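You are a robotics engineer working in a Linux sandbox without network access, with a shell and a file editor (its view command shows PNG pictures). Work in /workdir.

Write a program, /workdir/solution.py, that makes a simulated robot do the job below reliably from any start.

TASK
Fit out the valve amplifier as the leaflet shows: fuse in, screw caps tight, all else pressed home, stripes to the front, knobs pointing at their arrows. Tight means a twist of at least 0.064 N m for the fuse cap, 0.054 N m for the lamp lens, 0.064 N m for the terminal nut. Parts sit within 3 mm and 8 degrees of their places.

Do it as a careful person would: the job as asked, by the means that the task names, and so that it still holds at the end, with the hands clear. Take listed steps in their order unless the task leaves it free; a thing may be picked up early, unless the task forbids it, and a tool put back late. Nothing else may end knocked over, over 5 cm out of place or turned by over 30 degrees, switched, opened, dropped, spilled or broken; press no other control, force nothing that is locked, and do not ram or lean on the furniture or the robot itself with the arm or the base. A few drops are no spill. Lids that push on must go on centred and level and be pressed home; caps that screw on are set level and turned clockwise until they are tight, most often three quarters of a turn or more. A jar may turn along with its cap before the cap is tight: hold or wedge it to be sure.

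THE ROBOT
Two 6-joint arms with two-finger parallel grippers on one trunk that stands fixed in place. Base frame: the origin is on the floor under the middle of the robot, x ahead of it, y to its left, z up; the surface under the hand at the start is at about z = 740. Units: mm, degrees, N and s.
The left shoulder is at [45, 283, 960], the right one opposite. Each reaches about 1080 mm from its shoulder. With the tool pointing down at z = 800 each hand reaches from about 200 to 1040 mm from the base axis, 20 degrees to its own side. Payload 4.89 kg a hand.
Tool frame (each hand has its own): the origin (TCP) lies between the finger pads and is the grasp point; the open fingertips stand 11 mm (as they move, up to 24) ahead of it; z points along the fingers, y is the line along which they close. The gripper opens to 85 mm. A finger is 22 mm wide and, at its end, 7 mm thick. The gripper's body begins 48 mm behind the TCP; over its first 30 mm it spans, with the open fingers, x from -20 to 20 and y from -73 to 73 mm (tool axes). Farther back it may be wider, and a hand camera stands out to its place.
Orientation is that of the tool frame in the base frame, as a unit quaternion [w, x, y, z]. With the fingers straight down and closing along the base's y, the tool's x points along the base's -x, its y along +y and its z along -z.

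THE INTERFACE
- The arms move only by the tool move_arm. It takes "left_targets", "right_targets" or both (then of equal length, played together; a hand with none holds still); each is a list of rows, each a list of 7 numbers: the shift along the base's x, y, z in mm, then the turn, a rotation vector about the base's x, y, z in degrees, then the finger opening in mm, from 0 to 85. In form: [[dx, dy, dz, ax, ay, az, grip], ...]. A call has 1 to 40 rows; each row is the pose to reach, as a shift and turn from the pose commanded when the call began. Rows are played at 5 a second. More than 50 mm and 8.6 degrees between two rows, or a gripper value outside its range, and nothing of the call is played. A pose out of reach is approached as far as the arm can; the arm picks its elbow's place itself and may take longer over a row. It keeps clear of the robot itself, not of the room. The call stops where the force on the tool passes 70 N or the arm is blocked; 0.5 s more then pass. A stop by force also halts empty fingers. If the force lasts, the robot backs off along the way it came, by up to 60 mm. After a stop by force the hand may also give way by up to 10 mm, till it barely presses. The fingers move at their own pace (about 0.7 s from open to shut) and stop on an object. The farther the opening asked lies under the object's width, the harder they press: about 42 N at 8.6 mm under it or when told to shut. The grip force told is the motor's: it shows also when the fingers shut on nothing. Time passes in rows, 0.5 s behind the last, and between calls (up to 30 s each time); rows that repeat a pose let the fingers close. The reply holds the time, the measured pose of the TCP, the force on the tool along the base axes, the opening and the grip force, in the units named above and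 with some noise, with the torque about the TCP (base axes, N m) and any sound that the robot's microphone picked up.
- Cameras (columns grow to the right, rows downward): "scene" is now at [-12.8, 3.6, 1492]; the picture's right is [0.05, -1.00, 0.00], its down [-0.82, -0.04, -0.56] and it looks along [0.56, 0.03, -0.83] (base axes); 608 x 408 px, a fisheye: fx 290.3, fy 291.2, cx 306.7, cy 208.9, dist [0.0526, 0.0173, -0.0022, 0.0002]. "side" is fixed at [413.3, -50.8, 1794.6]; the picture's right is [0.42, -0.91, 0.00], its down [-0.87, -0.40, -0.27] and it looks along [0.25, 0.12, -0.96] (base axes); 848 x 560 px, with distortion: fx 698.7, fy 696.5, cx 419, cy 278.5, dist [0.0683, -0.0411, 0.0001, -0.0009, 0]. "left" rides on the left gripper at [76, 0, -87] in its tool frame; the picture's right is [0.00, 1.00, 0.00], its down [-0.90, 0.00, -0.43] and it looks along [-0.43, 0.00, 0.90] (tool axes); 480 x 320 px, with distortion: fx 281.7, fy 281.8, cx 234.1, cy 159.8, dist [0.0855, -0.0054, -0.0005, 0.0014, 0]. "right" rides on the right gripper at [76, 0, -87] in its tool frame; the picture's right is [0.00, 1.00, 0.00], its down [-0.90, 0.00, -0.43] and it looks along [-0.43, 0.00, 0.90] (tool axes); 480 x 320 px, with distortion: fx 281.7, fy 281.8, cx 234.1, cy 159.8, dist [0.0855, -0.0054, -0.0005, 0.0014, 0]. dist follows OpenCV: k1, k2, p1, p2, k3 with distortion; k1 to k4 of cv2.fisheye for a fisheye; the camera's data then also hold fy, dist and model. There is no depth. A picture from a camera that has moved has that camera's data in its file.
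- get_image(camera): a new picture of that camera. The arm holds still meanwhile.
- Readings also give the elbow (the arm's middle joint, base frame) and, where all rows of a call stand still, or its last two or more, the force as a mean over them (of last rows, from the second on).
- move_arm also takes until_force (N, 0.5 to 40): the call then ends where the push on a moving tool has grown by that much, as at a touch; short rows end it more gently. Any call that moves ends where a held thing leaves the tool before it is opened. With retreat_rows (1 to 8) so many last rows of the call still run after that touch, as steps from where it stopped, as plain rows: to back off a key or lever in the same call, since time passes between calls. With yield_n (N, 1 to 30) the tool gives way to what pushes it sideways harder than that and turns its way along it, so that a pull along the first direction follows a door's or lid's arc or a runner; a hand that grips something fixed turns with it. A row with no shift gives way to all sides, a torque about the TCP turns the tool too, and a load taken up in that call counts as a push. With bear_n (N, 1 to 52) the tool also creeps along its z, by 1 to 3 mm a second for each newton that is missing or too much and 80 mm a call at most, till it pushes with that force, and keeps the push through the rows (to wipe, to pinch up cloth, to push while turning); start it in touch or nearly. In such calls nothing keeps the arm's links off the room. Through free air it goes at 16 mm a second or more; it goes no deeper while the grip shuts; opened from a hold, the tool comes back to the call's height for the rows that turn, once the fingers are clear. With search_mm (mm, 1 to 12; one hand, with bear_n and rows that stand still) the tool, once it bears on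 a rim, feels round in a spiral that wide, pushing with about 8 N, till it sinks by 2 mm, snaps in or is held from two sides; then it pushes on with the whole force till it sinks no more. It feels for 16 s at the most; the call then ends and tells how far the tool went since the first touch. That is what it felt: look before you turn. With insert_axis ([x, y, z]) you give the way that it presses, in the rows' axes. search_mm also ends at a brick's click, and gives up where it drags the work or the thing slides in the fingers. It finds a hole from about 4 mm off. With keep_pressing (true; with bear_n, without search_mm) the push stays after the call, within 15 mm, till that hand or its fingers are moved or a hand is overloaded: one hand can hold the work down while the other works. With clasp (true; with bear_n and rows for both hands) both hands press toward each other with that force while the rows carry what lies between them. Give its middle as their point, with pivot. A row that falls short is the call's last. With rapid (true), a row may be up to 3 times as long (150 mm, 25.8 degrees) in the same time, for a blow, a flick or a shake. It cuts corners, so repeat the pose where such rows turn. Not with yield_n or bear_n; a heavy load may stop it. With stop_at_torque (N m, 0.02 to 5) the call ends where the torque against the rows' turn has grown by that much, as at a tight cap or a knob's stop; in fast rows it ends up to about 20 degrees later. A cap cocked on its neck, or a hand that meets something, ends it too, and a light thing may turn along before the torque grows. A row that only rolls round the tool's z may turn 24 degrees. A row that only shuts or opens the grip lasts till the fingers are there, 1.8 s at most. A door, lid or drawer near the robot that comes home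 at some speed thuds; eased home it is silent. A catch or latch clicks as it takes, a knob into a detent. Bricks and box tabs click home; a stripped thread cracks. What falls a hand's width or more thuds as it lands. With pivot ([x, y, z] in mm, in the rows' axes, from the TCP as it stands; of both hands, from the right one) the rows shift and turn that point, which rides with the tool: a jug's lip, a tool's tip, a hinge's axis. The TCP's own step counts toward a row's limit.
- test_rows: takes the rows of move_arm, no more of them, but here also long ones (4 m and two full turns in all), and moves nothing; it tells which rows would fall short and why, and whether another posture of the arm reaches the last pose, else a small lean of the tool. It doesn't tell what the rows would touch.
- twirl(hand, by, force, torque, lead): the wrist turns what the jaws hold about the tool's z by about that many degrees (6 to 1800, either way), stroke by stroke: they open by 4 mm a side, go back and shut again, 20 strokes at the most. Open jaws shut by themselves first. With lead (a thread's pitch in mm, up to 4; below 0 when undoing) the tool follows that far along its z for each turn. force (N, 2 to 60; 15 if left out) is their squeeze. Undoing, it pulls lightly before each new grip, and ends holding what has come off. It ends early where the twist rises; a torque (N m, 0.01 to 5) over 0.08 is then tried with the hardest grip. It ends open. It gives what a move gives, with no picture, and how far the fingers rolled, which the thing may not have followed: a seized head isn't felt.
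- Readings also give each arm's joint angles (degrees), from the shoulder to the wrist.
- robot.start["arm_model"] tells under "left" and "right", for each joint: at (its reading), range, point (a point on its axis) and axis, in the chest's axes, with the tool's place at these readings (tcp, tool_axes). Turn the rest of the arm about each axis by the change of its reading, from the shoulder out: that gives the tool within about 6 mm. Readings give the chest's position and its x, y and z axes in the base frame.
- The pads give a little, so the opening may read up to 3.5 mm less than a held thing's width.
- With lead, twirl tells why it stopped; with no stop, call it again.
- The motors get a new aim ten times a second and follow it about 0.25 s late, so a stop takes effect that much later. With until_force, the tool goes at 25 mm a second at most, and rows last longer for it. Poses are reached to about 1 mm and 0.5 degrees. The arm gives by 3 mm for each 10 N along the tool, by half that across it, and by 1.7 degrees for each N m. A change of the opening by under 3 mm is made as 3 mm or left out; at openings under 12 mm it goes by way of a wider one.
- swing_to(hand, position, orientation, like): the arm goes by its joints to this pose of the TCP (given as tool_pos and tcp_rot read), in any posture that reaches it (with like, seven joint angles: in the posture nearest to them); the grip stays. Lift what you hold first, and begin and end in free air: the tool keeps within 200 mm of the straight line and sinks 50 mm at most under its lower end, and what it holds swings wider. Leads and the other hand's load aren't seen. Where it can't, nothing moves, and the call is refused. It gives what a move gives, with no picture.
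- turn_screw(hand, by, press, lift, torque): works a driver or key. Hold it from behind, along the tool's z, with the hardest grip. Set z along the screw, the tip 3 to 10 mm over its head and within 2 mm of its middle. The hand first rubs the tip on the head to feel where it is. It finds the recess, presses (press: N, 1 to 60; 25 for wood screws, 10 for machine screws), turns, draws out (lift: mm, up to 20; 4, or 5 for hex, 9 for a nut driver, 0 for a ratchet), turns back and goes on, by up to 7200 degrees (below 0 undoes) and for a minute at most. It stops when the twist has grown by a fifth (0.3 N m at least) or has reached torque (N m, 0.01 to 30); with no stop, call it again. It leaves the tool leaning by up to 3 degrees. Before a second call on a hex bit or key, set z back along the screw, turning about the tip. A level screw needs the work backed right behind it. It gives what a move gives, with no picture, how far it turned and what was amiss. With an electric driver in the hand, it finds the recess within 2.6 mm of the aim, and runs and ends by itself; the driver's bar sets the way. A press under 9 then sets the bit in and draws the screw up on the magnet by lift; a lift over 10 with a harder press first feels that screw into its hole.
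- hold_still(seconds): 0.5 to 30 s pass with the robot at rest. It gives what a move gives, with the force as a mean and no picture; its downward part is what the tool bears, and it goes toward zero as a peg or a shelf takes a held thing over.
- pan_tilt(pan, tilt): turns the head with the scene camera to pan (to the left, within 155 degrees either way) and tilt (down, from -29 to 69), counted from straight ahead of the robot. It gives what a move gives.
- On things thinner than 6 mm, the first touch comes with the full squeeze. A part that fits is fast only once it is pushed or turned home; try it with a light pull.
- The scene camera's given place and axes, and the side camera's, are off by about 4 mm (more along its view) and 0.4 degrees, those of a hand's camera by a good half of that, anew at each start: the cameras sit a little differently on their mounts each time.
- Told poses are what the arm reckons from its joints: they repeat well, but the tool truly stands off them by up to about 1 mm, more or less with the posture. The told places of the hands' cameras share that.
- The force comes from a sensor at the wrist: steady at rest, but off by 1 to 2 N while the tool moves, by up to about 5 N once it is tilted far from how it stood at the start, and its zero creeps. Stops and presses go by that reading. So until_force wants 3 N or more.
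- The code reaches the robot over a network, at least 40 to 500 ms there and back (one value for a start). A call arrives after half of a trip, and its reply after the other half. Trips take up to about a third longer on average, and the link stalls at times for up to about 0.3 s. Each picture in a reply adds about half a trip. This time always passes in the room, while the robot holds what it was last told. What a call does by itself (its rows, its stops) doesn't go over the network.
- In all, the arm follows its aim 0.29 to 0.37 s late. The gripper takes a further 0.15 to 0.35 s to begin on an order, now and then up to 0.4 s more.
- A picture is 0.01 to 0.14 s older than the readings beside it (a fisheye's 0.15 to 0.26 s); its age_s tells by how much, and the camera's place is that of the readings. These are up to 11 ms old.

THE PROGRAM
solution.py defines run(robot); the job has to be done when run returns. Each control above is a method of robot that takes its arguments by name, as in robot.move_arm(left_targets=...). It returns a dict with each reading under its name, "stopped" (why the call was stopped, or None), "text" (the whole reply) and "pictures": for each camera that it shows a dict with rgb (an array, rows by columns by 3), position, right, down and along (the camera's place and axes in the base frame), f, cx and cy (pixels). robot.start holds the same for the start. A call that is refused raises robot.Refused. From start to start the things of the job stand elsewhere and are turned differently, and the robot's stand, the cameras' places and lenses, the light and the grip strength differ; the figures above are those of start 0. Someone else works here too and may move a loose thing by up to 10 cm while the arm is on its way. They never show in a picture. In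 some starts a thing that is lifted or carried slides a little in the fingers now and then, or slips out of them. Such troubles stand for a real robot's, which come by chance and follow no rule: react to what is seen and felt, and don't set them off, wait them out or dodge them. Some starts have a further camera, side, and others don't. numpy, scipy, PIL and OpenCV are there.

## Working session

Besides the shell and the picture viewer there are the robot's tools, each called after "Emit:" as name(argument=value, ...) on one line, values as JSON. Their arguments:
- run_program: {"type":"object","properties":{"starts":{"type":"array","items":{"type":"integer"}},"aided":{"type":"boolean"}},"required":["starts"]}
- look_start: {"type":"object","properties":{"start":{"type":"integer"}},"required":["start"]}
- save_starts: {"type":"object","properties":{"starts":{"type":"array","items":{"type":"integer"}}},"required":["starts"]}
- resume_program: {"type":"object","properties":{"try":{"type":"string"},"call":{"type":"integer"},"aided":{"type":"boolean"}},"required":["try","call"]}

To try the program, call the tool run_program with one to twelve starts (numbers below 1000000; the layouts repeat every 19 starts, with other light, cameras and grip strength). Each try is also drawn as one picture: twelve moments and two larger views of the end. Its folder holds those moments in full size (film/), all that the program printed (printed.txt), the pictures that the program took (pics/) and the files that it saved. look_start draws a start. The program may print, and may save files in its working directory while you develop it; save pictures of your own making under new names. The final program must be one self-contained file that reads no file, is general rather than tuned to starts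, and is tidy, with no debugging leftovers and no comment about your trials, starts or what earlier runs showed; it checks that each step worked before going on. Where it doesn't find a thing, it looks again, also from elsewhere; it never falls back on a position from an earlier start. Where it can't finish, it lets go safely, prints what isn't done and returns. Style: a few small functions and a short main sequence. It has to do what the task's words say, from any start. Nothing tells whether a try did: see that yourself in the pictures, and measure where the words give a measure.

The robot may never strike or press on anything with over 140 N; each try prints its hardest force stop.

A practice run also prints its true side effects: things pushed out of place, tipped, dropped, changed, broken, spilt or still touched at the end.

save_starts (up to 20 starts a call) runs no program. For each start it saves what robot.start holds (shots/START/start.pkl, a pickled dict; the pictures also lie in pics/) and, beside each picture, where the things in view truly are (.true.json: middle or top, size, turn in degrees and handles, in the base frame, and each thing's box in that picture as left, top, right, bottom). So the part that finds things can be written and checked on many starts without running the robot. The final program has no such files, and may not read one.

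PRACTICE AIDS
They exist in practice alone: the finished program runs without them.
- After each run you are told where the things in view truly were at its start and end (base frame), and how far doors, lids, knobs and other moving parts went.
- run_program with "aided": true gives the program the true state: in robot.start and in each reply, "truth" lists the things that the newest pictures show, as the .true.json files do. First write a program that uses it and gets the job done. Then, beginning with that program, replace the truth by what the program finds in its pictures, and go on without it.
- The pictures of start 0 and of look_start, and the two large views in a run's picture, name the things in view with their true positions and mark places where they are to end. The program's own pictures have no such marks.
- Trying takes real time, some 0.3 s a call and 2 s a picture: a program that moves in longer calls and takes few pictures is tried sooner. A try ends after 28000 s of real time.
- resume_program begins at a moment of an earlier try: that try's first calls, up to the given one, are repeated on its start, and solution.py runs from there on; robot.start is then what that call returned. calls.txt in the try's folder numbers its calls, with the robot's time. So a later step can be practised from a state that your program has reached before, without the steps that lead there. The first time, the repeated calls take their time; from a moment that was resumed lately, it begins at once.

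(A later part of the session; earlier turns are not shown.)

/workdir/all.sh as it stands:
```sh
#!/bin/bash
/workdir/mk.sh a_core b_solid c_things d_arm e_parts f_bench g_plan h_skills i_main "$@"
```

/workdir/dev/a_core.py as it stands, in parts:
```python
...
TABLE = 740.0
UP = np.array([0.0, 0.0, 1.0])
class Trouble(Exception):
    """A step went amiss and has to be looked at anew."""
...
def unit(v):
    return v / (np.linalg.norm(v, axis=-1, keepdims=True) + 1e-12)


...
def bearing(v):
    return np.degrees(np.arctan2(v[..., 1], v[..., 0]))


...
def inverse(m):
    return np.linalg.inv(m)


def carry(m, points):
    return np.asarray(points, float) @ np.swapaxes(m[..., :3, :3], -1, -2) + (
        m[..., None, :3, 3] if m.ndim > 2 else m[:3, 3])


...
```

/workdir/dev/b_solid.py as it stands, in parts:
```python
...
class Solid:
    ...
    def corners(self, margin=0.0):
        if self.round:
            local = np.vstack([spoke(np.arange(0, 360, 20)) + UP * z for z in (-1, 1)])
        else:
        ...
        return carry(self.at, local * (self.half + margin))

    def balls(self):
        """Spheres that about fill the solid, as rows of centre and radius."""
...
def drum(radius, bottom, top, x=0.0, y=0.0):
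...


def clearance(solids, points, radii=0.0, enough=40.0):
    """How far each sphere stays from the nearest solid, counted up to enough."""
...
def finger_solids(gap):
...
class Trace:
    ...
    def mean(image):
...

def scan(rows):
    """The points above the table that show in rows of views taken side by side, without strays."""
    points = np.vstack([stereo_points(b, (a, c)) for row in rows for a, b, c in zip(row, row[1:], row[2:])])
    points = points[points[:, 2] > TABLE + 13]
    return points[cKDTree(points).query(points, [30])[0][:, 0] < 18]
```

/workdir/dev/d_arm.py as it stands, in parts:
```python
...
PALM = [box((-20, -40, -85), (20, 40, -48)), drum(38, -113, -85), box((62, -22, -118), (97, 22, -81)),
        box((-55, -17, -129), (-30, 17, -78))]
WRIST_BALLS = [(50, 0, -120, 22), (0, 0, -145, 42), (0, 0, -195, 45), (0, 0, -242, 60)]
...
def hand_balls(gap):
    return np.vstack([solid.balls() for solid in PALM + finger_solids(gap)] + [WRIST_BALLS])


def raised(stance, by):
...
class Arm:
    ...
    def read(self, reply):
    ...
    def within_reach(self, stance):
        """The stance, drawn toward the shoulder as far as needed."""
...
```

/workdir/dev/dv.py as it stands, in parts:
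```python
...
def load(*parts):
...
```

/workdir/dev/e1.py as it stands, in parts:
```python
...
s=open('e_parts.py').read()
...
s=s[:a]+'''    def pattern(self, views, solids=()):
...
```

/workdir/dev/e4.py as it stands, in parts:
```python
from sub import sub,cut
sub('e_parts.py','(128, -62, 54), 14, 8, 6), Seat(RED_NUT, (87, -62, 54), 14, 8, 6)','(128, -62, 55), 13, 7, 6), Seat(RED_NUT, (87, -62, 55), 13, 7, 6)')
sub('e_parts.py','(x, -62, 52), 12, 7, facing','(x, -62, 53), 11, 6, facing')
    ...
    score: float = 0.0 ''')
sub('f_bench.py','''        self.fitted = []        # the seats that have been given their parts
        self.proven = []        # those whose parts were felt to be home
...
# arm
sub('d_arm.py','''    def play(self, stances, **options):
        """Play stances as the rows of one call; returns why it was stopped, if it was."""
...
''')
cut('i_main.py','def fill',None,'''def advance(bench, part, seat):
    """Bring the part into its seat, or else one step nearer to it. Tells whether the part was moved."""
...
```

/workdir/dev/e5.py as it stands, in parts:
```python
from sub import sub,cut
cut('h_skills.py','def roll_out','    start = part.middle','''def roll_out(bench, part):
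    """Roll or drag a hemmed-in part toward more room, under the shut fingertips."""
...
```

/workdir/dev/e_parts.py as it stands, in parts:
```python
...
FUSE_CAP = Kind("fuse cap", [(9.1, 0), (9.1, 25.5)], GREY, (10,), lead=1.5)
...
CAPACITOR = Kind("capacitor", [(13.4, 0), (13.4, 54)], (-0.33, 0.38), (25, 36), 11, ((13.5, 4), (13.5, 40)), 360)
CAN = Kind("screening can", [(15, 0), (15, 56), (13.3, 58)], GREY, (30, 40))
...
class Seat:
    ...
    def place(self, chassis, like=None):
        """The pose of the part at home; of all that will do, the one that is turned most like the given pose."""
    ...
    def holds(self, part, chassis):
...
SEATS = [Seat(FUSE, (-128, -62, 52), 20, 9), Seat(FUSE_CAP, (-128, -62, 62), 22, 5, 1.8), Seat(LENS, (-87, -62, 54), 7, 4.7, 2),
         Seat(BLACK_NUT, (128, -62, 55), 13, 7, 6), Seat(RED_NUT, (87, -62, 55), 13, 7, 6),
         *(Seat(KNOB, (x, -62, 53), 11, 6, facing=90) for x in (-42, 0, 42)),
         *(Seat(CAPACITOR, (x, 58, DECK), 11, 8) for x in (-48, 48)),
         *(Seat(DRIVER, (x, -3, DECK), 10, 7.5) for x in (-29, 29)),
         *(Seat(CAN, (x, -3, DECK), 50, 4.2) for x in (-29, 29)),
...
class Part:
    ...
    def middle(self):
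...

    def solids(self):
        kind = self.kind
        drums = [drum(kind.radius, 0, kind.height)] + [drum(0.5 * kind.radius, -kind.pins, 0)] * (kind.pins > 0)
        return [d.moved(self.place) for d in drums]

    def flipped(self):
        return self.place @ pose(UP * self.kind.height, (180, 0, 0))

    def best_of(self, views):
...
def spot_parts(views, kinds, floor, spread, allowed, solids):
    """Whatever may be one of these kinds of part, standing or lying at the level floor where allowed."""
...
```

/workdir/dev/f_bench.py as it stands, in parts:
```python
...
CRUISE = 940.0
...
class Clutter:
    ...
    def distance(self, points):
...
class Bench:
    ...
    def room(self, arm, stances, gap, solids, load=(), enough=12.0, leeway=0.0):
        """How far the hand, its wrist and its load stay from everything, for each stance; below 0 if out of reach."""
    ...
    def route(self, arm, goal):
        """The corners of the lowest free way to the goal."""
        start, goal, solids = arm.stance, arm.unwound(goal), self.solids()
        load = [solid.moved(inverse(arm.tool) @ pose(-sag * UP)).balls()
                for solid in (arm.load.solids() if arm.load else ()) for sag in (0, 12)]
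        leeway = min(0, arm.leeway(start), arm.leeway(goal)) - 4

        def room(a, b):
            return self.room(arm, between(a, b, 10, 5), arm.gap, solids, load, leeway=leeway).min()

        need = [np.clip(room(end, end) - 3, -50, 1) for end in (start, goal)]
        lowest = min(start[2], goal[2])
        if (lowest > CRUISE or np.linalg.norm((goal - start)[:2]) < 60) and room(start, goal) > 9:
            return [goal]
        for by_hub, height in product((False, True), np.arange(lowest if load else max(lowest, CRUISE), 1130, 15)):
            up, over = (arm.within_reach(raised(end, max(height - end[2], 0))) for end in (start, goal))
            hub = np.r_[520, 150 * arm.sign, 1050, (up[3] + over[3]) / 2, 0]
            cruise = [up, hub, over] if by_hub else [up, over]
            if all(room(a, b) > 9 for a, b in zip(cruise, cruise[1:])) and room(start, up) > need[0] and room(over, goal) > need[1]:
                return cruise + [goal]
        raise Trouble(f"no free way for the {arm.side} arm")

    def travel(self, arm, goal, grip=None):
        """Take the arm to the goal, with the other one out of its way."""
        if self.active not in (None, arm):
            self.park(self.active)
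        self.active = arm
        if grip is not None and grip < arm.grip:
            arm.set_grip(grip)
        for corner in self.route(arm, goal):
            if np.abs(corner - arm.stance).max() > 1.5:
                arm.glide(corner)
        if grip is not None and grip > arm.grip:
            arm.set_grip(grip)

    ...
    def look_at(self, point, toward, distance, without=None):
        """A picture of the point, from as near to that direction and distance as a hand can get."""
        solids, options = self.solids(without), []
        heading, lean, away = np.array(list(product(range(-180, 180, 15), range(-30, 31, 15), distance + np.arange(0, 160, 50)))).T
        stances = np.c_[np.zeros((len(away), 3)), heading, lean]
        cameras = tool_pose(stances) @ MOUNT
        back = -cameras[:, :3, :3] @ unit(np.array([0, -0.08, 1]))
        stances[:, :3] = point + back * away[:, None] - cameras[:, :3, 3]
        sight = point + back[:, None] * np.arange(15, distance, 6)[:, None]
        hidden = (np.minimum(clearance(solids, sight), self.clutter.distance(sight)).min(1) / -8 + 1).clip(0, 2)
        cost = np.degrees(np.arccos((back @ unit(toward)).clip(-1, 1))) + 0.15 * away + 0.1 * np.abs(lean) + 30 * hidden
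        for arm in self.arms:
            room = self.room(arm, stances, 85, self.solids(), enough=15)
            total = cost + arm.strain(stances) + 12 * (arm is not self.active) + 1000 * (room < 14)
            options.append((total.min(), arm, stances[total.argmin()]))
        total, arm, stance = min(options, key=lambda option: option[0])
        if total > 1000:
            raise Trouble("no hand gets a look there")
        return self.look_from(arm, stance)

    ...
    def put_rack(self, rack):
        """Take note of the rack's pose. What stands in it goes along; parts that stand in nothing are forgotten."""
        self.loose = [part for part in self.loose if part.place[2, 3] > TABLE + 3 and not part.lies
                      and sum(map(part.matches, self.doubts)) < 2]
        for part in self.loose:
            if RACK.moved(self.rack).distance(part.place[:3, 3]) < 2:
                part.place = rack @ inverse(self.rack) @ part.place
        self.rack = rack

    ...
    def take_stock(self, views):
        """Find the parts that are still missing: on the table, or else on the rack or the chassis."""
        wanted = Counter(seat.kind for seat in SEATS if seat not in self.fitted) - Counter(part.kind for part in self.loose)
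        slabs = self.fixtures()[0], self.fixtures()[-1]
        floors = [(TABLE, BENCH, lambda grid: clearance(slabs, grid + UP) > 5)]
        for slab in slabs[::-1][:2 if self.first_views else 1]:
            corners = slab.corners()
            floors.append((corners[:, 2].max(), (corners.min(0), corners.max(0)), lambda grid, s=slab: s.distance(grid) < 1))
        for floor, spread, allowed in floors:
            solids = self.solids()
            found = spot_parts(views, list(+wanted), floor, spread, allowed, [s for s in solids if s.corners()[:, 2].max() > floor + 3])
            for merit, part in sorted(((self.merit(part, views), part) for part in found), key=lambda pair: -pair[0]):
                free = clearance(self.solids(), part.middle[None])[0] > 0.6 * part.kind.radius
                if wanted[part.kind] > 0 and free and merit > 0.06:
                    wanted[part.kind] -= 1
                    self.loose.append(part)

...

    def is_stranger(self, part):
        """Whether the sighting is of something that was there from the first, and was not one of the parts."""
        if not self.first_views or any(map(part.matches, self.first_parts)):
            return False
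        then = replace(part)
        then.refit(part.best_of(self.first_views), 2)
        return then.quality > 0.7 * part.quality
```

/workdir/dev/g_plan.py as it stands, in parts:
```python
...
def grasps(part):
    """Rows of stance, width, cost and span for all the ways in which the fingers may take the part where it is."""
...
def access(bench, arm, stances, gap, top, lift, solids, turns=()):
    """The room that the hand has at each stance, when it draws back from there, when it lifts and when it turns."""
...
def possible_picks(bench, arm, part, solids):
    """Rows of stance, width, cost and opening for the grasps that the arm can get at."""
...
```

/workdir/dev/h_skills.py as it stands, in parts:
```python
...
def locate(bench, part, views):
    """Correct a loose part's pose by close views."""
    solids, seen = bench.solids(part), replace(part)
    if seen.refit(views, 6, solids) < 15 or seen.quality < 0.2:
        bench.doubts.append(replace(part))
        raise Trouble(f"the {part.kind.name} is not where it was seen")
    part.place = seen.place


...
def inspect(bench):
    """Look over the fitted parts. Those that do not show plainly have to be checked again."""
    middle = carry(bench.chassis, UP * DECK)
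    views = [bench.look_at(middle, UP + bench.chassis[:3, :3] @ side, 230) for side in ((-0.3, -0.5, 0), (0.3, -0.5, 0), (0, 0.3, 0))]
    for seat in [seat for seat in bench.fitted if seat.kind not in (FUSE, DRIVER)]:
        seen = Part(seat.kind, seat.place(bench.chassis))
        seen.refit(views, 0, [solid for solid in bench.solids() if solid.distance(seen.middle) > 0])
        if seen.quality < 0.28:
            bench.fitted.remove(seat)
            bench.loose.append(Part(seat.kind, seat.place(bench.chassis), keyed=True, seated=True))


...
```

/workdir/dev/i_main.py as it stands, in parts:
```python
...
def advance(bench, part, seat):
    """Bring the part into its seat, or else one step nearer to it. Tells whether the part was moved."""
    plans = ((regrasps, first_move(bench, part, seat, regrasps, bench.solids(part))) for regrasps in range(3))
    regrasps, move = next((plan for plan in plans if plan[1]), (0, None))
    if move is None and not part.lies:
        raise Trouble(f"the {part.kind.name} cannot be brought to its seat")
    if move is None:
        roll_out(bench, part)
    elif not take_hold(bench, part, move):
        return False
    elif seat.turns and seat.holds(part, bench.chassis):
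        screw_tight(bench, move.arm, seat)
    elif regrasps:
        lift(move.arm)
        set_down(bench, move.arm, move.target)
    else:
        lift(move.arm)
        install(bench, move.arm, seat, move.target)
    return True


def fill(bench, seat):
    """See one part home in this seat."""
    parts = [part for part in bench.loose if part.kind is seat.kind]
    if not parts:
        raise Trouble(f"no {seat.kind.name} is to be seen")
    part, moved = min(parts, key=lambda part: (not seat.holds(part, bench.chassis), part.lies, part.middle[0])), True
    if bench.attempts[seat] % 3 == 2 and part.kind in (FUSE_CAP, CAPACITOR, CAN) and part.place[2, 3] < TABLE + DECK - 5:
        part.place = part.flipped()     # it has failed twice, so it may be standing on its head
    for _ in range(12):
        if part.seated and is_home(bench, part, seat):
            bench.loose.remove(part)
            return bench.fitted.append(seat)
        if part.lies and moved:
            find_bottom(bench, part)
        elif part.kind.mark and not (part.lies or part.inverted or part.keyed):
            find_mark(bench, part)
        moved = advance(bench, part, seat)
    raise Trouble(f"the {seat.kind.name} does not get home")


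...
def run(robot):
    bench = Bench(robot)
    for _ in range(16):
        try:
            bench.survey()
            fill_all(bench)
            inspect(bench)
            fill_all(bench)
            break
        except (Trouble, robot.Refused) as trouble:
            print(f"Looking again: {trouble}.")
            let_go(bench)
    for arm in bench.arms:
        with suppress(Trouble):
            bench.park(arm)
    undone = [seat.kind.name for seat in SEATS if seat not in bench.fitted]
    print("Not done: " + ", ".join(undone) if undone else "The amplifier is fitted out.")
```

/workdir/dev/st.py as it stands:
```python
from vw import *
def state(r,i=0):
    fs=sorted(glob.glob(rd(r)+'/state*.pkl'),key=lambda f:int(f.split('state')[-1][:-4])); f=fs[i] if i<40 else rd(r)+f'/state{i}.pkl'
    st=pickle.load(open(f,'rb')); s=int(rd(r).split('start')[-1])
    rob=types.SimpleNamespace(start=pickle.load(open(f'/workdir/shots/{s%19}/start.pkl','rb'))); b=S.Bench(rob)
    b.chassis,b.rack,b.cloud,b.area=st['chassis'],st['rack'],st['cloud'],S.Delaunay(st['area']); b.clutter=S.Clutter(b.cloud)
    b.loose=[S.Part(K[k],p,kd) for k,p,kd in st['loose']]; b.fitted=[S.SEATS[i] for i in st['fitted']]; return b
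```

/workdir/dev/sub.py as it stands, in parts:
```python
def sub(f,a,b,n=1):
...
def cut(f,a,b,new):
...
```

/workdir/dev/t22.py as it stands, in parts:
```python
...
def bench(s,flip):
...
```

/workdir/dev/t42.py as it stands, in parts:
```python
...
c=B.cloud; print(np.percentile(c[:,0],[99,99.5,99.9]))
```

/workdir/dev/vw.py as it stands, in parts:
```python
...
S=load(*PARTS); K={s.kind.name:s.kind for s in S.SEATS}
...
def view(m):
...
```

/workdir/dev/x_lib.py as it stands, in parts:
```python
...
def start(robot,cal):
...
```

```bash
cd /workdir/dev; cat > e6.py <<'E'
from sub import sub,cut
sub('c_things.py','''    """The points above the table that show in rows of views taken side by side, without strays."""''','''    """The points above the table that show in rows of views taken side by side, without strays and phantoms in mid-air."""''') if 'def scan' in open('c_things.py').read() else None
f='c_things.py' if 'def scan' in open('c_things.py').read() else 'b_solid.py'
sub(f,'''    return points[cKDTree(points).query(points, [30])[0][:, 0] < 18]
''','''    points = points[cKDTree(points).query(points, [30])[0][:, 0] < 18]
    return points[(points[:, 2] < TABLE + 200) | (cKDTree(points).query(points - 100 * UP)[0] < 60)]
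''')
sub('d_arm.py','''    return np.vstack([solid.balls() for solid in PALM + finger_solids(gap)] + [WRIST_BALLS])''',
'''    edges = np.vstack([solid.corners(-2) for solid in PALM if not solid.round])
    return np.vstack([solid.balls() for solid in PALM + finger_solids(gap)] + [WRIST_BALLS, np.c_[edges, np.full(len(edges), 3)]])''')
cut('f_bench.py','        need = [np.clip','    def travel','''        def way_out(end, height):
            """The stance at that height over the end, if the way between them is free."""
            over = arm.within_reach(raised(end, max(height - end[2], 0)))
            return over if room(end, over) > np.clip(room(end, end) - 3, -50, 1) else None

        lowest = min(start[2], goal[2])
        if (lowest > CRUISE or np.linalg.norm((goal - start)[:2]) < 60) and room(start, goal) > 9:
            return [goal]
        for height in np.arange(lowest if load else max(lowest, CRUISE), 1130, 15):
            up, over = way_out(start, height), way_out(goal, height)
            if up is not None and over is not None and room(up, over) > 9:
                return [up, over, goal]
        hub = np.r_[520, 150 * arm.sign, 1050, (start[3] + goal[3]) / 2, 0]
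        up, over = (next((way for way in (way_out(end, height) for height in np.arange(1050, TABLE, -15))
                          if way is not None and room(way, hub) > 9), None) for end in (start, goal))
        if up is None or over is None:
            raise Trouble(f"no free way for the {arm.side} arm")
        return [up, hub, over, goal]

''')
sub('f_bench.py','''            room = self.room(arm, stances, 85, self.solids(), enough=15)
''','''            room = np.min([self.room(arm, raised(stances, share * (CRUISE - stances[:, 2]).clip(0)), 85, self.solids(),
                                     enough=15, leeway=-40 * share) for share in (0, 1)], 0)
''')
cut('f_bench.py','        for floor, spread, allowed in floors:','    def is_stranger','''        rated = []
        for floor, spread, allowed in floors:
            solids = [solid for solid in self.solids() if solid.corners()[:, 2].max() > floor + 3]
            rated += [(self.merit(part, views), part) for part in spot_parts(views, list(+wanted), floor, spread, allowed, solids)]
            self.adopt(rated, wanted, 0.06)
        self.adopt(rated, wanted, 0.015)

    def adopt(self, rated, wanted, least):
        for merit, part in sorted(rated, key=lambda pair: -pair[0]):
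            if wanted[part.kind] > 0 and merit > least and clearance(self.solids(), part.middle[None])[0] > 0.6 * part.kind.radius:
                wanted[part.kind] -= 1
                self.loose.append(part)

    def doubts_on(self, part):
        return sum(map(part.matches, self.doubts))

    def merit(self, part, views):
        """How far a sighting is to be trusted."""
        top = np.r_[part.middle[:2], part.top]
        sights = [top + np.outer(np.arange(35, 400, 5), unit(view.eye - top)) for view in part.best_of(views)]
        merit = part.quality * part.score * np.mean([self.clutter.distance(sight).min() > 4 for sight in sights])
        if merit < 0.06:
            return 0
        side, chassis_side = carry(inverse(self.rack), [part.middle, self.chassis[:3, 3]])[:, 1]
        beyond_rack = side * np.sign(chassis_side) < -100
        remote = np.linalg.norm(part.middle - self.chassis[:3, 3]) > 550
        unusual = part.lies != (part.kind in (CAN, CAPACITOR)) and part.kind is not FUSE_CAP
        merit *= 0.5 ** sum([beyond_rack, remote, unusual, 1.5 * self.doubts_on(part)])
        return merit * 0.4 * (part.kind.tint is not None) if self.is_stranger(part) else merit

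''')
sub('f_bench.py','and sum(map(part.matches, self.doubts)) < 2]','and self.doubts_on(part) < 2]')
sub('i_main.py','''        raise Trouble(f"the {part.kind.name} cannot be brought to its seat")''','''        bench.doubts.append(replace(part))
        raise Trouble(f"the {part.kind.name} cannot be brought to its seat")''')
sub('i_main.py','''    part, moved = min(parts, key=lambda part: (not seat.holds(part, bench.chassis), part.lies, part.middle[0])), True
''','''    part = min(parts, key=lambda part: (not seat.holds(part, bench.chassis), bench.doubts_on(part), part.lies, part.middle[0]))
    moved = True
''')
sub('i_main.py','range(16)','range(20)')
E
grep -n "def scan" *.py; python e6.py; cat sub.py; git -C /workdir status >/dev/null 2>&1; grep -n "def scan" -A6 b_solid.py c_things.py a_core.py
```

```text
b_solid.py:326:def scan(rows):
e6.py:2:sub('c_things.py','''    """The points above the table that show in rows of views taken side by side, without strays."""''','''    """The points above the table that show in rows of views taken side by side, without strays and phantoms in mid-air."""''') if 'def scan' in open('c_things.py').read() else None
e6.py:3:f='c_things.py' if 'def scan' in open('c_things.py').read() else 'b_solid.py'
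t8.py:4:def scan(name,files,pl,rs,hs):
def sub(f,a,b,n=1):
    f='/workdir/dev/'+f; s=open(f).read(); assert s.count(a)>=1,(f,a); open(f,'w').write(s.replace(a,b) if n==0 else s.replace(a,b,n))
def cut(f,a,b,new):
    f='/workdir/dev/'+f; s=open(f).read(); i=s.index(a); j=s.index(b,i) if b else len(s); open(f,'w').write(s[:i]+new+s[j:])
b_solid.py:326:def scan(rows):
b_solid.py-327-    """The points above the table that show in rows of views taken side by side, without strays."""
b_solid.py-328-    points = np.vstack([stereo_points(b, (a, c)) for row in rows for a, b, c in zip(row, row[1:], row[2:])])
b_solid.py-329-    points = points[points[:, 2] > TABLE + 13]
b_solid.py-330-    points = points[cKDTree(points).query(points, [30])[0][:, 0] < 18]
b_solid.py-331-    return points[(points[:, 2] < TABLE + 200) | (cKDTree(points).query(points - 100 * UP)[0] < 60)]
```

```bash
cd /workdir/dev; sed -i 's/taken side by side, without strays\./taken side by side, without strays and phantoms in mid-air./' b_solid.py; cat > t48.py <<'E'
from st import *
from scipy.ndimage import label
for d in sorted(glob.glob('/workdir/runs/02[78]_start*')):
    fs=sorted(glob.glob(d+'/state*.pkl'),key=lambda f:int(f.split('state')[-1][:-4]))
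    st=pickle.load(open(fs[0],'rb')); c=st['cloud']
    k=(c[:,2]<940)|(S.cKDTree(c).query(c-100*S.UP)[0]<60); r=c[~k]; c2=c[k]
    hi=c2[(c2[:,2]>940)&(c2[:,0]<np.percentile(c[:,0],99.5)-150)&(np.abs(c2[:,1])<600)]
    print(d[-11:],np.percentile(c[:,0],99.5).round(),np.percentile(c2[:,0],99.5).round(),len(r),'dropped x',np.percentile(r[:,0],[5,50,95]).round(),'z',np.percentile(r[:,2],[5,50,95]).round(),'left high',len(hi),hi.mean(0).round() if len(hi) else '')
E
python t48.py; python t42.py 2>&1 | head; sed -i 's/^B=state(.28:65.,6)/B=state("28:65",6); c=B.cloud; B.clutter=S.Clutter(c[(c[:,2]<940)|(S.cKDTree(c).query(c-100*S.UP)[0]<60)])/' t41.py; python t41.py | head -14 | cut -c1-200
```

```text
027_start42 934.0 934.0 191 dropped x [699. 706. 717.] z [1038. 1049. 1066.] left high 0 
027_start43 989.0 989.0 34 dropped x [725. 728. 732.] z [1039. 1046. 1054.] left high 0 
027_start45 992.0 992.0 80 dropped x [723. 729. 735.] z [1040. 1049. 1056.] left high 0 
027_start47 938.0 938.0 154 dropped x [699. 710. 717.] z [1039. 1059. 1066.] left high 0 
027_start49 990.0 990.0 74 dropped x [724. 732. 740.] z [1039. 1056. 1067.] left high 0 
027_start50 989.0 989.0 77 dropped x [719. 724. 736.] z [1022. 1043. 1065.] left high 0 
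027_start51 1040.0 1040.0 1 dropped x [1031. 1031. 1031.] z [967. 967. 967.] left high 0 
[831.28 359.05 753.4 ] 48.35423269851524
left [766. 293. 880.  45.  30.] [766. 293. 880.  45.  30.] 73.118631193029
[array([ 280.,  640., 1080.,   20.,    0.]), array([765.68, 293.44, 940.  ,  45.  ,  30.  ]), array([765.68, 293.44, 880.16,  45.  ,  30.  ])]
left [ 831.  357.  819. -105.   15.] [ 831.  357.  819. -105.   15.] 99.17686163214861
[array([ 280.,  640., 1080.,   20.,    0.]), array([ 830.83,  357.34,  940.  , -105.  ,   15.  ]), array([ 830.83,  357.34,  818.8 , -105.  ,   15.  ])]
[937.96 942.16 947.65]
[('knob', array([ 781., -173.,  748.])), ('knob', array([ 733., -171.,  748.])), ('screening can', array([ 532., -252.,  755.])), ('screening can', array([ 789., -247.,  755.]))]
[ 781.24 -172.75  748.  ] left 28 [np.float64(-168.0), np.float64(-108.0), np.float64(-78.0), np.float64(-48.0), np.float64(-18.0), np.float64(12.0), np.float64(72.0), np.float64(102.0), np.float64(13
  direct [(array([ 776., -167.,  770.,  -48.,   20.]), 16)]
[ 781.24 -172.75  748.  ] right 83 [np.float64(-138.0), np.float64(-108.0), np.float64(-78.0), np.float64(-48.0), np.float64(-18.0), np.float64(12.0), np.float64(42.0), np.float64(72.0), np.float64(10
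  direct [(array([ 781., -173.,  768.,  -48.,    0.]), 11)]
rests [array([ 645., -215.,  748.]), array([ 780., -110.,  748.]), array([ 675., -140.,  748.]), array([ 510., -185.,  748.]), array([ 720., -245.,  748.]), array([795., 145., 748.])]
0 Move(arm=<sol.Arm object at 0x7f20b5925810>, pick=array([ 781.24, -172.75,  767.96,  -48.  ,    0.  ]), width=np.float64(22.0), opening=np.float64(36.0), target=array([[  0.35,   0.94,   0.  , 623.1
       [ -0.94,   0.35,   0.  ,  58.05],
       [  0.  ,   0.  ,   1.  , 793.35],
       [  0.  ,   0.  ,   0.  ,   1.  ]]), cost=np.float64(10.847513169487977))
1 Move(arm=<sol.Arm object at 0x7f20b5925810>, pick=array([ 781.24, -172.75,  767.96,  -78.  ,    0.  ]), width=np.float64(22.0), opening=np.float64(36.0), target=array([[   0.87,    0.5 ,    0.  ,  6
       [  -0.5 ,    0.87,    0.  , -215.  ],
       [   0.  ,    0.  ,    1.  ,  740.  ],
       [   0.  ,    0.  ,    0.  ,    1.  ]]), cost=np.float64(13.425028468393698))Traceback (most recent call last):
  File "/workdir/dev/t48.py", line 8, in <module>
    print(d[-11:],np.percentile(c[:,0],99.5).round(),np.percentile(c2[:,0],99.5).round(),len(r),'dropped x',np.percentile(r[:,0],[5,50,95]).round(),'z',np.percentile(r[:,2],[5,50,95]).round(),'left high',len(hi),hi.mean(0).round() if len(hi) else '')
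                                                                                                            ~~~~~~~~~~~~~^^^^^^^^^^^^^^^^^^
    return _quantile_unchecked(
        a, q, axis, out, overwrite_input, method, keepdims, weights)
    return _ureduce(a,
                    func=_quantile_ureduce_func,
    ...<5 lines>...
                    overwrite_input=overwrite_input,
                    method=method)
    r = func(a, **kwargs)
    result = _quantile(arr,
                       quantiles=q,
    ...<2 lines>...
                       out=out,
                       weights=wgt)
    slices_having_nans = np.isnan(arr[-1, ...])
                                  ~~~^^^^^^^^^
IndexError: index -1 is out of bounds for axis 0 with size 0
```

```bash
cd /workdir/dev; sed -i "s/b.clutter=S.Clutter(b.cloud)/c=b.cloud; b.cloud=c[(c[:,2]<940)|(S.cKDTree(c).query(c-100*S.UP)[0]<60)]; b.clutter=S.Clutter(b.cloud)/" st.py; (timeout 550 python t40.py 28:76 28:91 28:94 28:60 28:63 > /tmp/a.txt 2>&1 &  timeout 550 python t40.py 28:65 28:67 28:71 28:73 28:78 > /tmp/b.txt 2>&1; wait); cat /tmp/a.txt /tmp/b.txt | cut -c1-260
```

```text
28:76 cap:l1(-35,c14) cap:l2(0,c10)r1(-45,c14) can:l1(35,c12) can:r2(10,c11,ax)r1(-35,c12) 51s
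28:76 cap:l1(45,c13) cap:r1(-35,c38) can:r1(-55,c12) can:r2(10,c11,ax)r1(-45,c11) 45s
28:91 cap:r1(-55,c13) cap:r2(0,c10,ax)r1(-55,c11) cap:FAIL[682. 102.] can:r1(-55,c11) can:r2(0,c10,ax)r1(25,c11) 75s
28:91 cap:l2(15,c16)r1(35,c14) cap:r2(0,c10,ax)l1(35,c13) cap:l2(10,c20,ax)l1(35,c12) can:r1(25,c11) can:r1(-35,c34) 73s
28:94 nut:r0(4,c24) cap:l1(-25,c14) can:l1(-45,c11) can:l1(-35,c13) 31s
28:94 nut:r0(4,c24) cap:l1(45,c12) can:r1(25,c12) can:r1(25,c11) 37s
28:60 cap:l2(-35,c16)l1(-55,c12) cap:l1(35,c15) cap:l1(25,c19) can:l1(25,c11) can:l1(25,c11) 94s
28:60 cap:l1(-45,c12) cap:l1(25,c21) cap:l2(5,c12,ax)l1(-45,c12) can:l1(-35,c12) can:r1(-55,c12) 61s
28:63 fus:r0(20,c18) cap:r1(45,c12)r0(2,c16) cap:r1(-45,c12) cap:l2(-15,c17,ax)l1(45,c13) can:r1(25,c11) can:r1(-35,c12) val:l0(8,c17) 41s
28:63 fus:r0(20,c18) cap:r1(-45,c12)r0(2,c16) cap:l1(25,c20) cap:l2(30,c19,ax)l1(-25,c20) can:r1(-55,c11) can:r1(25,c11) val:l0(8,c17) 36s
28:65 cap:FAIL[554. 165.] cap:r2(0,c13,ax)r1(-45,c12) can:r1(-55,c12) can:r1(25,c15) 42s
28:65 cap:FAIL[554. 165.] cap:r2(0,c13,ax)r1(-35,c13) can:r1(25,c12) can:r1(25,c11) 44s
28:67 cap:r1(-45,c12) len:r0(-2,c20) cap:r1(-45,c12) cap:r2(0,c8)r1(-35,c14) can:r1(-35,c16) can:r2(0,c7)r1(-35,c12) 87s
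28:67 cap:r1(-55,c12) len:r0(-2,c20) cap:r1(-35,c12) cap:r1(45,c12) can:r1(25,c11) can:r1(25,c11) 42s
28:71 fus:l0(20,c18) kno:l0(-8,c14) cap:r1(-45,c12) cap:l1(35,c20) can:l1(25,c11) can:r1(-55,c12) 43s
28:71 fus:l0(20,c18) kno:l0(-8,c14) cap:r1(-55,c11) cap:l2(0,c10,ax)l1(-55,c11) can:l1(25,c11) can:r1(25,c12) 58s
28:73 fus:l0(20,c18) kno:r0(20,c16) cap:r1(-45,c12) cap:l1(35,c12) can:l1(35,c11) can:r2(-5,c17,ax)r1(-45,c11) 38s
28:73 fus:l0(20,c18) kno:r0(20,c16) cap:r1(-55,c11) cap:l2(0,c10)l1(-35,c12) can:r1(-45,c12) can:r2(-5,c16,ax)r1(25,c11) 53s
28:78 cap:l1(25,c15) cap:l1(35,c13) can:r1(-35,c12) can:r2(-10,c21,sk)r1(-35,c12) 35s
28:78 cap:r2(0,c10)r1(-35,c13) cap:l2(15,c14)l1(25,c17) can:r1(25,c11) can:r2(-10,c21,sk)r1(25,c11) 65s
```

```bash
cd /workdir/dev; cat > t49.py <<'E'
from st import *
for r,i,k in (('28:65',0,8),('28:91',9,9)):
    B=state(r,i)
    if i==0:
        for seat in S.SEATS[:8]:
            B.loose.remove([p for p in B.loose if p.kind is seat.kind][0]); B.fitted.append(seat)
    for p in [p for p in B.loose if p.kind is S.CAPACITOR]:
        sol=B.solids(p)
        print(r,p.middle,S.bearing(p.place[:3,2]))
        for arm in B.arms:
            rows=S.grasps(p); best=[]
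            for span in np.unique(rows[:,7]):
                some=rows[rows[:,7]==span]; room=S.access(B,arm,some[:,:5],min(span+7,85),p.top,p.lift,sol); best+= [(round(float(x),1),s[3:6].round().tolist()) for x,s in zip(room,some)]
            print('  ',arm.side,len(S.possible_picks(B,arm,p,sol)),sorted(best)[::-1][:4])
E
python t49.py; grep -v "merit\|twirl" ../runs/028_start91/log.txt | sed -n '/=== 9 capa/,/=== 10/p' | grep "take_hold\|roll\|set_down\|sink" | cut -c1-200
```

```text
28:65 [554.05 164.71 753.4 ] 169.42228635133768
   left 0 [(-6.2, [349.0, -15.0, 27.0]), (-6.2, [334.0, 0.0, 27.0]), (-6.9, [349.0, -25.0, 27.0]), (-7.0, [349.0, 0.0, 27.0])]
   right 0 [(-6.2, [349.0, -15.0, 27.0]), (-6.2, [334.0, 0.0, 27.0]), (-6.2, [169.0, 15.0, 27.0]), (-6.2, [154.0, 0.0, 27.0])]
28:65 [619.07 170.59 753.4 ] 0.424604887980706
   left 0 [(-8.0, [0.0, 0.0, 27.0]), (-8.3, [0.0, -15.0, 27.0]), (-8.3, [0.0, -15.0, 27.0]), (-8.3, [0.0, -15.0, 27.0])]
   right 0 [(-8.0, [180.0, 0.0, 27.0]), (-8.0, [0.0, 0.0, 27.0]), (-8.3, [180.0, 15.0, 27.0]), (-8.3, [180.0, 15.0, 27.0])]
28:91 [681.55 101.85 753.4 ] 163.17367333575305
   left 0 [(0.1, [73.0, 10.0, 65.0]), (-0.7, [73.0, 5.0, 65.0]), (-3.6, [373.0, 0.0, 27.0]), (-3.6, [193.0, 0.0, 27.0])]
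   right 0 [(0.1, [73.0, 10.0, 65.0]), (-0.7, [73.0, 5.0, 65.0]), (-3.6, [373.0, 0.0, 27.0]), (-3.6, [193.0, 0.0, 27.0])]
 630   1765   take_hold right [686.7  99.1 763.9  71.8   5. ] w65 o79 c31.2 to [ 715.7 -268.4  753.4]
 639   1782   set_down [ 695.  -262.5  765.1   71.8    5. ]
 644   1791    sink -> 9.6 F4 [ 694.8 -262.9  768.7   71.9    5. ] [0.4, 0.4, 1.0]
 652   1806   take_hold right [ 677.6 -254.2  767.   342.    45. ] w27 o41 c11.6 to [634.8 234.2 760. ]
 659   1818   set_down [623.7 241.4 800.  147.  -45. ]
 665   1832    sink -> 2.1 F5 [623.9 241.3 802.1 146.6 -45.1] [-0.1, 0.9, 2.0]
 670   1841   take_hold right [635.1 233.8 808.7 -39.    0. ] w27 o41 c10.0 to [668.   22.5 790.5]
 683   1862    sink -> 4.6 F9 [667.8  22.4 843.6 -17.    0.2] [0.0, 0.8, -0.3]
 684   1865    sink -> 3.7 F18 [667.6  22.7 842.7 -17.    0.2] [-0.1, 0.6, 0.5]
 689   1875    sink -> -0.4 F25 [667.9  22.4 868.  -15.1  -0. ] [0.1, 0.4, 1.0]
```

```bash
cd /workdir/dev; ls ../runs | grep -E "start(8|27|46|65|84)$"; grep -v "merit\|twirl" ../runs/025_start46/log.txt | sed -n '/=== 8 capa/,/=== 10/p' | grep "take_hold\|roll\|set_down\|sink\|TROUB\|find_bottom ->" | cut -c1-200; echo;  grep -v "merit\|twirl" ../runs/027_start45/log.txt | grep -c roll; grep -l roll_out ../runs/02[3-8]*/log.txt
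```

```text
008_start8
016_start27
025_start46
028_start65
 347   1098   find_bottom -> capacitor [549.9 165.2 753.4] L-10 q0.64 | err [ 0.9  0.2 -0.6] yaw -100 tilt 90
 347   1098   roll_out capacitor [549.9 165.2 753.4] L-10 q0.64 | err [ 0.9  0.2 -0.6] yaw -100 tilt 90
 350   1110    sink -> 0.6 F3 [556.2 171.2 791.3  79.3   0.2] [-0.3, -0.5, 0.6]
 361   1132   find_bottom -> capacitor [547.5 153.9 753.4] L-11 q0.64 | err [ 0.5 -0.1  0.4] yaw -101 tilt 90
 369   1152   set_down [ 660.8 -210.9  769.2  -85.9  -15. ]
 373   1163    sink -> 5.7 F4 [ 660.7 -210.6  768.9  -86.2  -15. ] [-0.1, -0.4, 1.1]
 383   1181   find_bottom -> capacitor [ 659.6 -194.3  753.4] L-86 q0.64 | err [ 0.6 -0.3  0.4] yaw -176 tilt 90
 391   1200   set_down [601.5 283.1 801.    3.8  45. ]
 396   1214    sink -> 1.2 F5 [601.7 283.4 802.2   3.7  45.2] [0.3, -0.5, 2.2]
 424   1273    sink -> 5.2 F9 [706.9 -35.5 845.6 -24.3   8.2] [-1.4, 0.4, 1.4]
 425   1276    sink -> -0.1 F18 [706.8 -35.2 840.3 -24.3   8. ] [-0.2, -0.8, -7.3]
 433   1295     sink -> 0.6 F25 [706.8 -41.4 869.7  45.3  -7.3] [-1.4, 1.0, 1.7]
 444   1314   find_bottom -> capacitor [624.1 170.2 753.4] L180 q0.53 | err [0.1 0.2 0.4] yaw -90 tilt 90
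 453   1333   set_down [ 663.1 -195.4  764.1  -45.     0. ]
 457   1344    sink -> 6.5 F4 [ 663.4 -195.4  764.6  -45.2    0. ] [-1.0, 0.1, 1.4]
 467   1365   find_bottom -> capacitor [ 664.6 -195.7  753.4] L-135 q0.53 | err [0.6 0.3 0.4] yaw -45 tilt 90
 474   1379   set_down [611.4 298.2 796.5 104.6 -55. ]
 480   1393    sink -> -1.5 F5 [611.3 298.8 795.  104.7 -54.9] [-2.2, 0.9, 4.4]
 502   1435    sink -> 5.0 F9 [ 620.4  -71.3  843.4 -114.5    0.2] [-0.7, 0.4, -0.1]
 503   1439    sink -> -0.2 F18 [ 620.6  -71.4  838.2 -114.4   -0.1] [-0.7, 1.1, 1.2]
 508   1450     sink -> 0.3 F25 [ 620.3  -71.5  868.4 -119.9    0.1] [-1.2, 0.4, 1.2]

0
../runs/025_start40/log.txt
../runs/025_start46/log.txt
../runs/027_start72/log.txt
```

```bash
cd /workdir/dev; cat > e7.py <<'E'
from sub import sub,cut
cut('e_parts.py','''    def solids(self):
        kind = self.kind''','    def flipped','''    def solids(self):
        kind = self.kind
        shoulder = min(max(z for r, z in kind.profile if r > 0.85 * kind.radius) + 5, kind.height)
        tiers = [(1, 0, shoulder), (0.8, shoulder, kind.height), (0.5, -kind.pins, 0)]
        return [drum(share * kind.radius, bottom, top).moved(self.place) for share, bottom, top in tiers if top > bottom]

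''')
sub('h_skills.py','if solid.distance(seen.middle) > 0])','if np.hypot(*(solid.at[:2, 3] - seen.middle[:2])) > 5])')
sub('d_arm.py','solid.corners(-2) for','solid.corners(-2.5) for')
E
python e7.py; python t49.py | tail -3;  timeout 550 python t40.py 28:91 | cut -c1-260; cd ..; ./all.sh z_dev
```

```text
28:91 [681.55 101.85 753.4 ] 163.17367333575305
   left 2 [(4.1, [73.0, 5.0, 65.0]), (0.1, [73.0, 10.0, 65.0]), (-3.5, [313.0, -10.0, 27.0]), (-3.6, [373.0, 0.0, 27.0])]
   right 2 [(4.1, [73.0, 5.0, 65.0]), (0.1, [73.0, 10.0, 65.0]), (-3.5, [313.0, -10.0, 27.0]), (-3.6, [373.0, 0.0, 27.0])]
28:91 cap:r1(-55,c13) cap:r2(0,c10,ax)l1(25,c14) cap:l2(5,c15,ax)r1(-45,c13) can:r1(-55,c11) can:r2(0,c10,ax)r1(-35,c12) 85s
28:91 cap:l2(15,c16)r1(35,c14) cap:r2(0,c10,ax)l1(25,c14) cap:r2(5,c14,ax)r1(45,c12) can:r1(25,c11) can:r1(-35,c34) 76s
```

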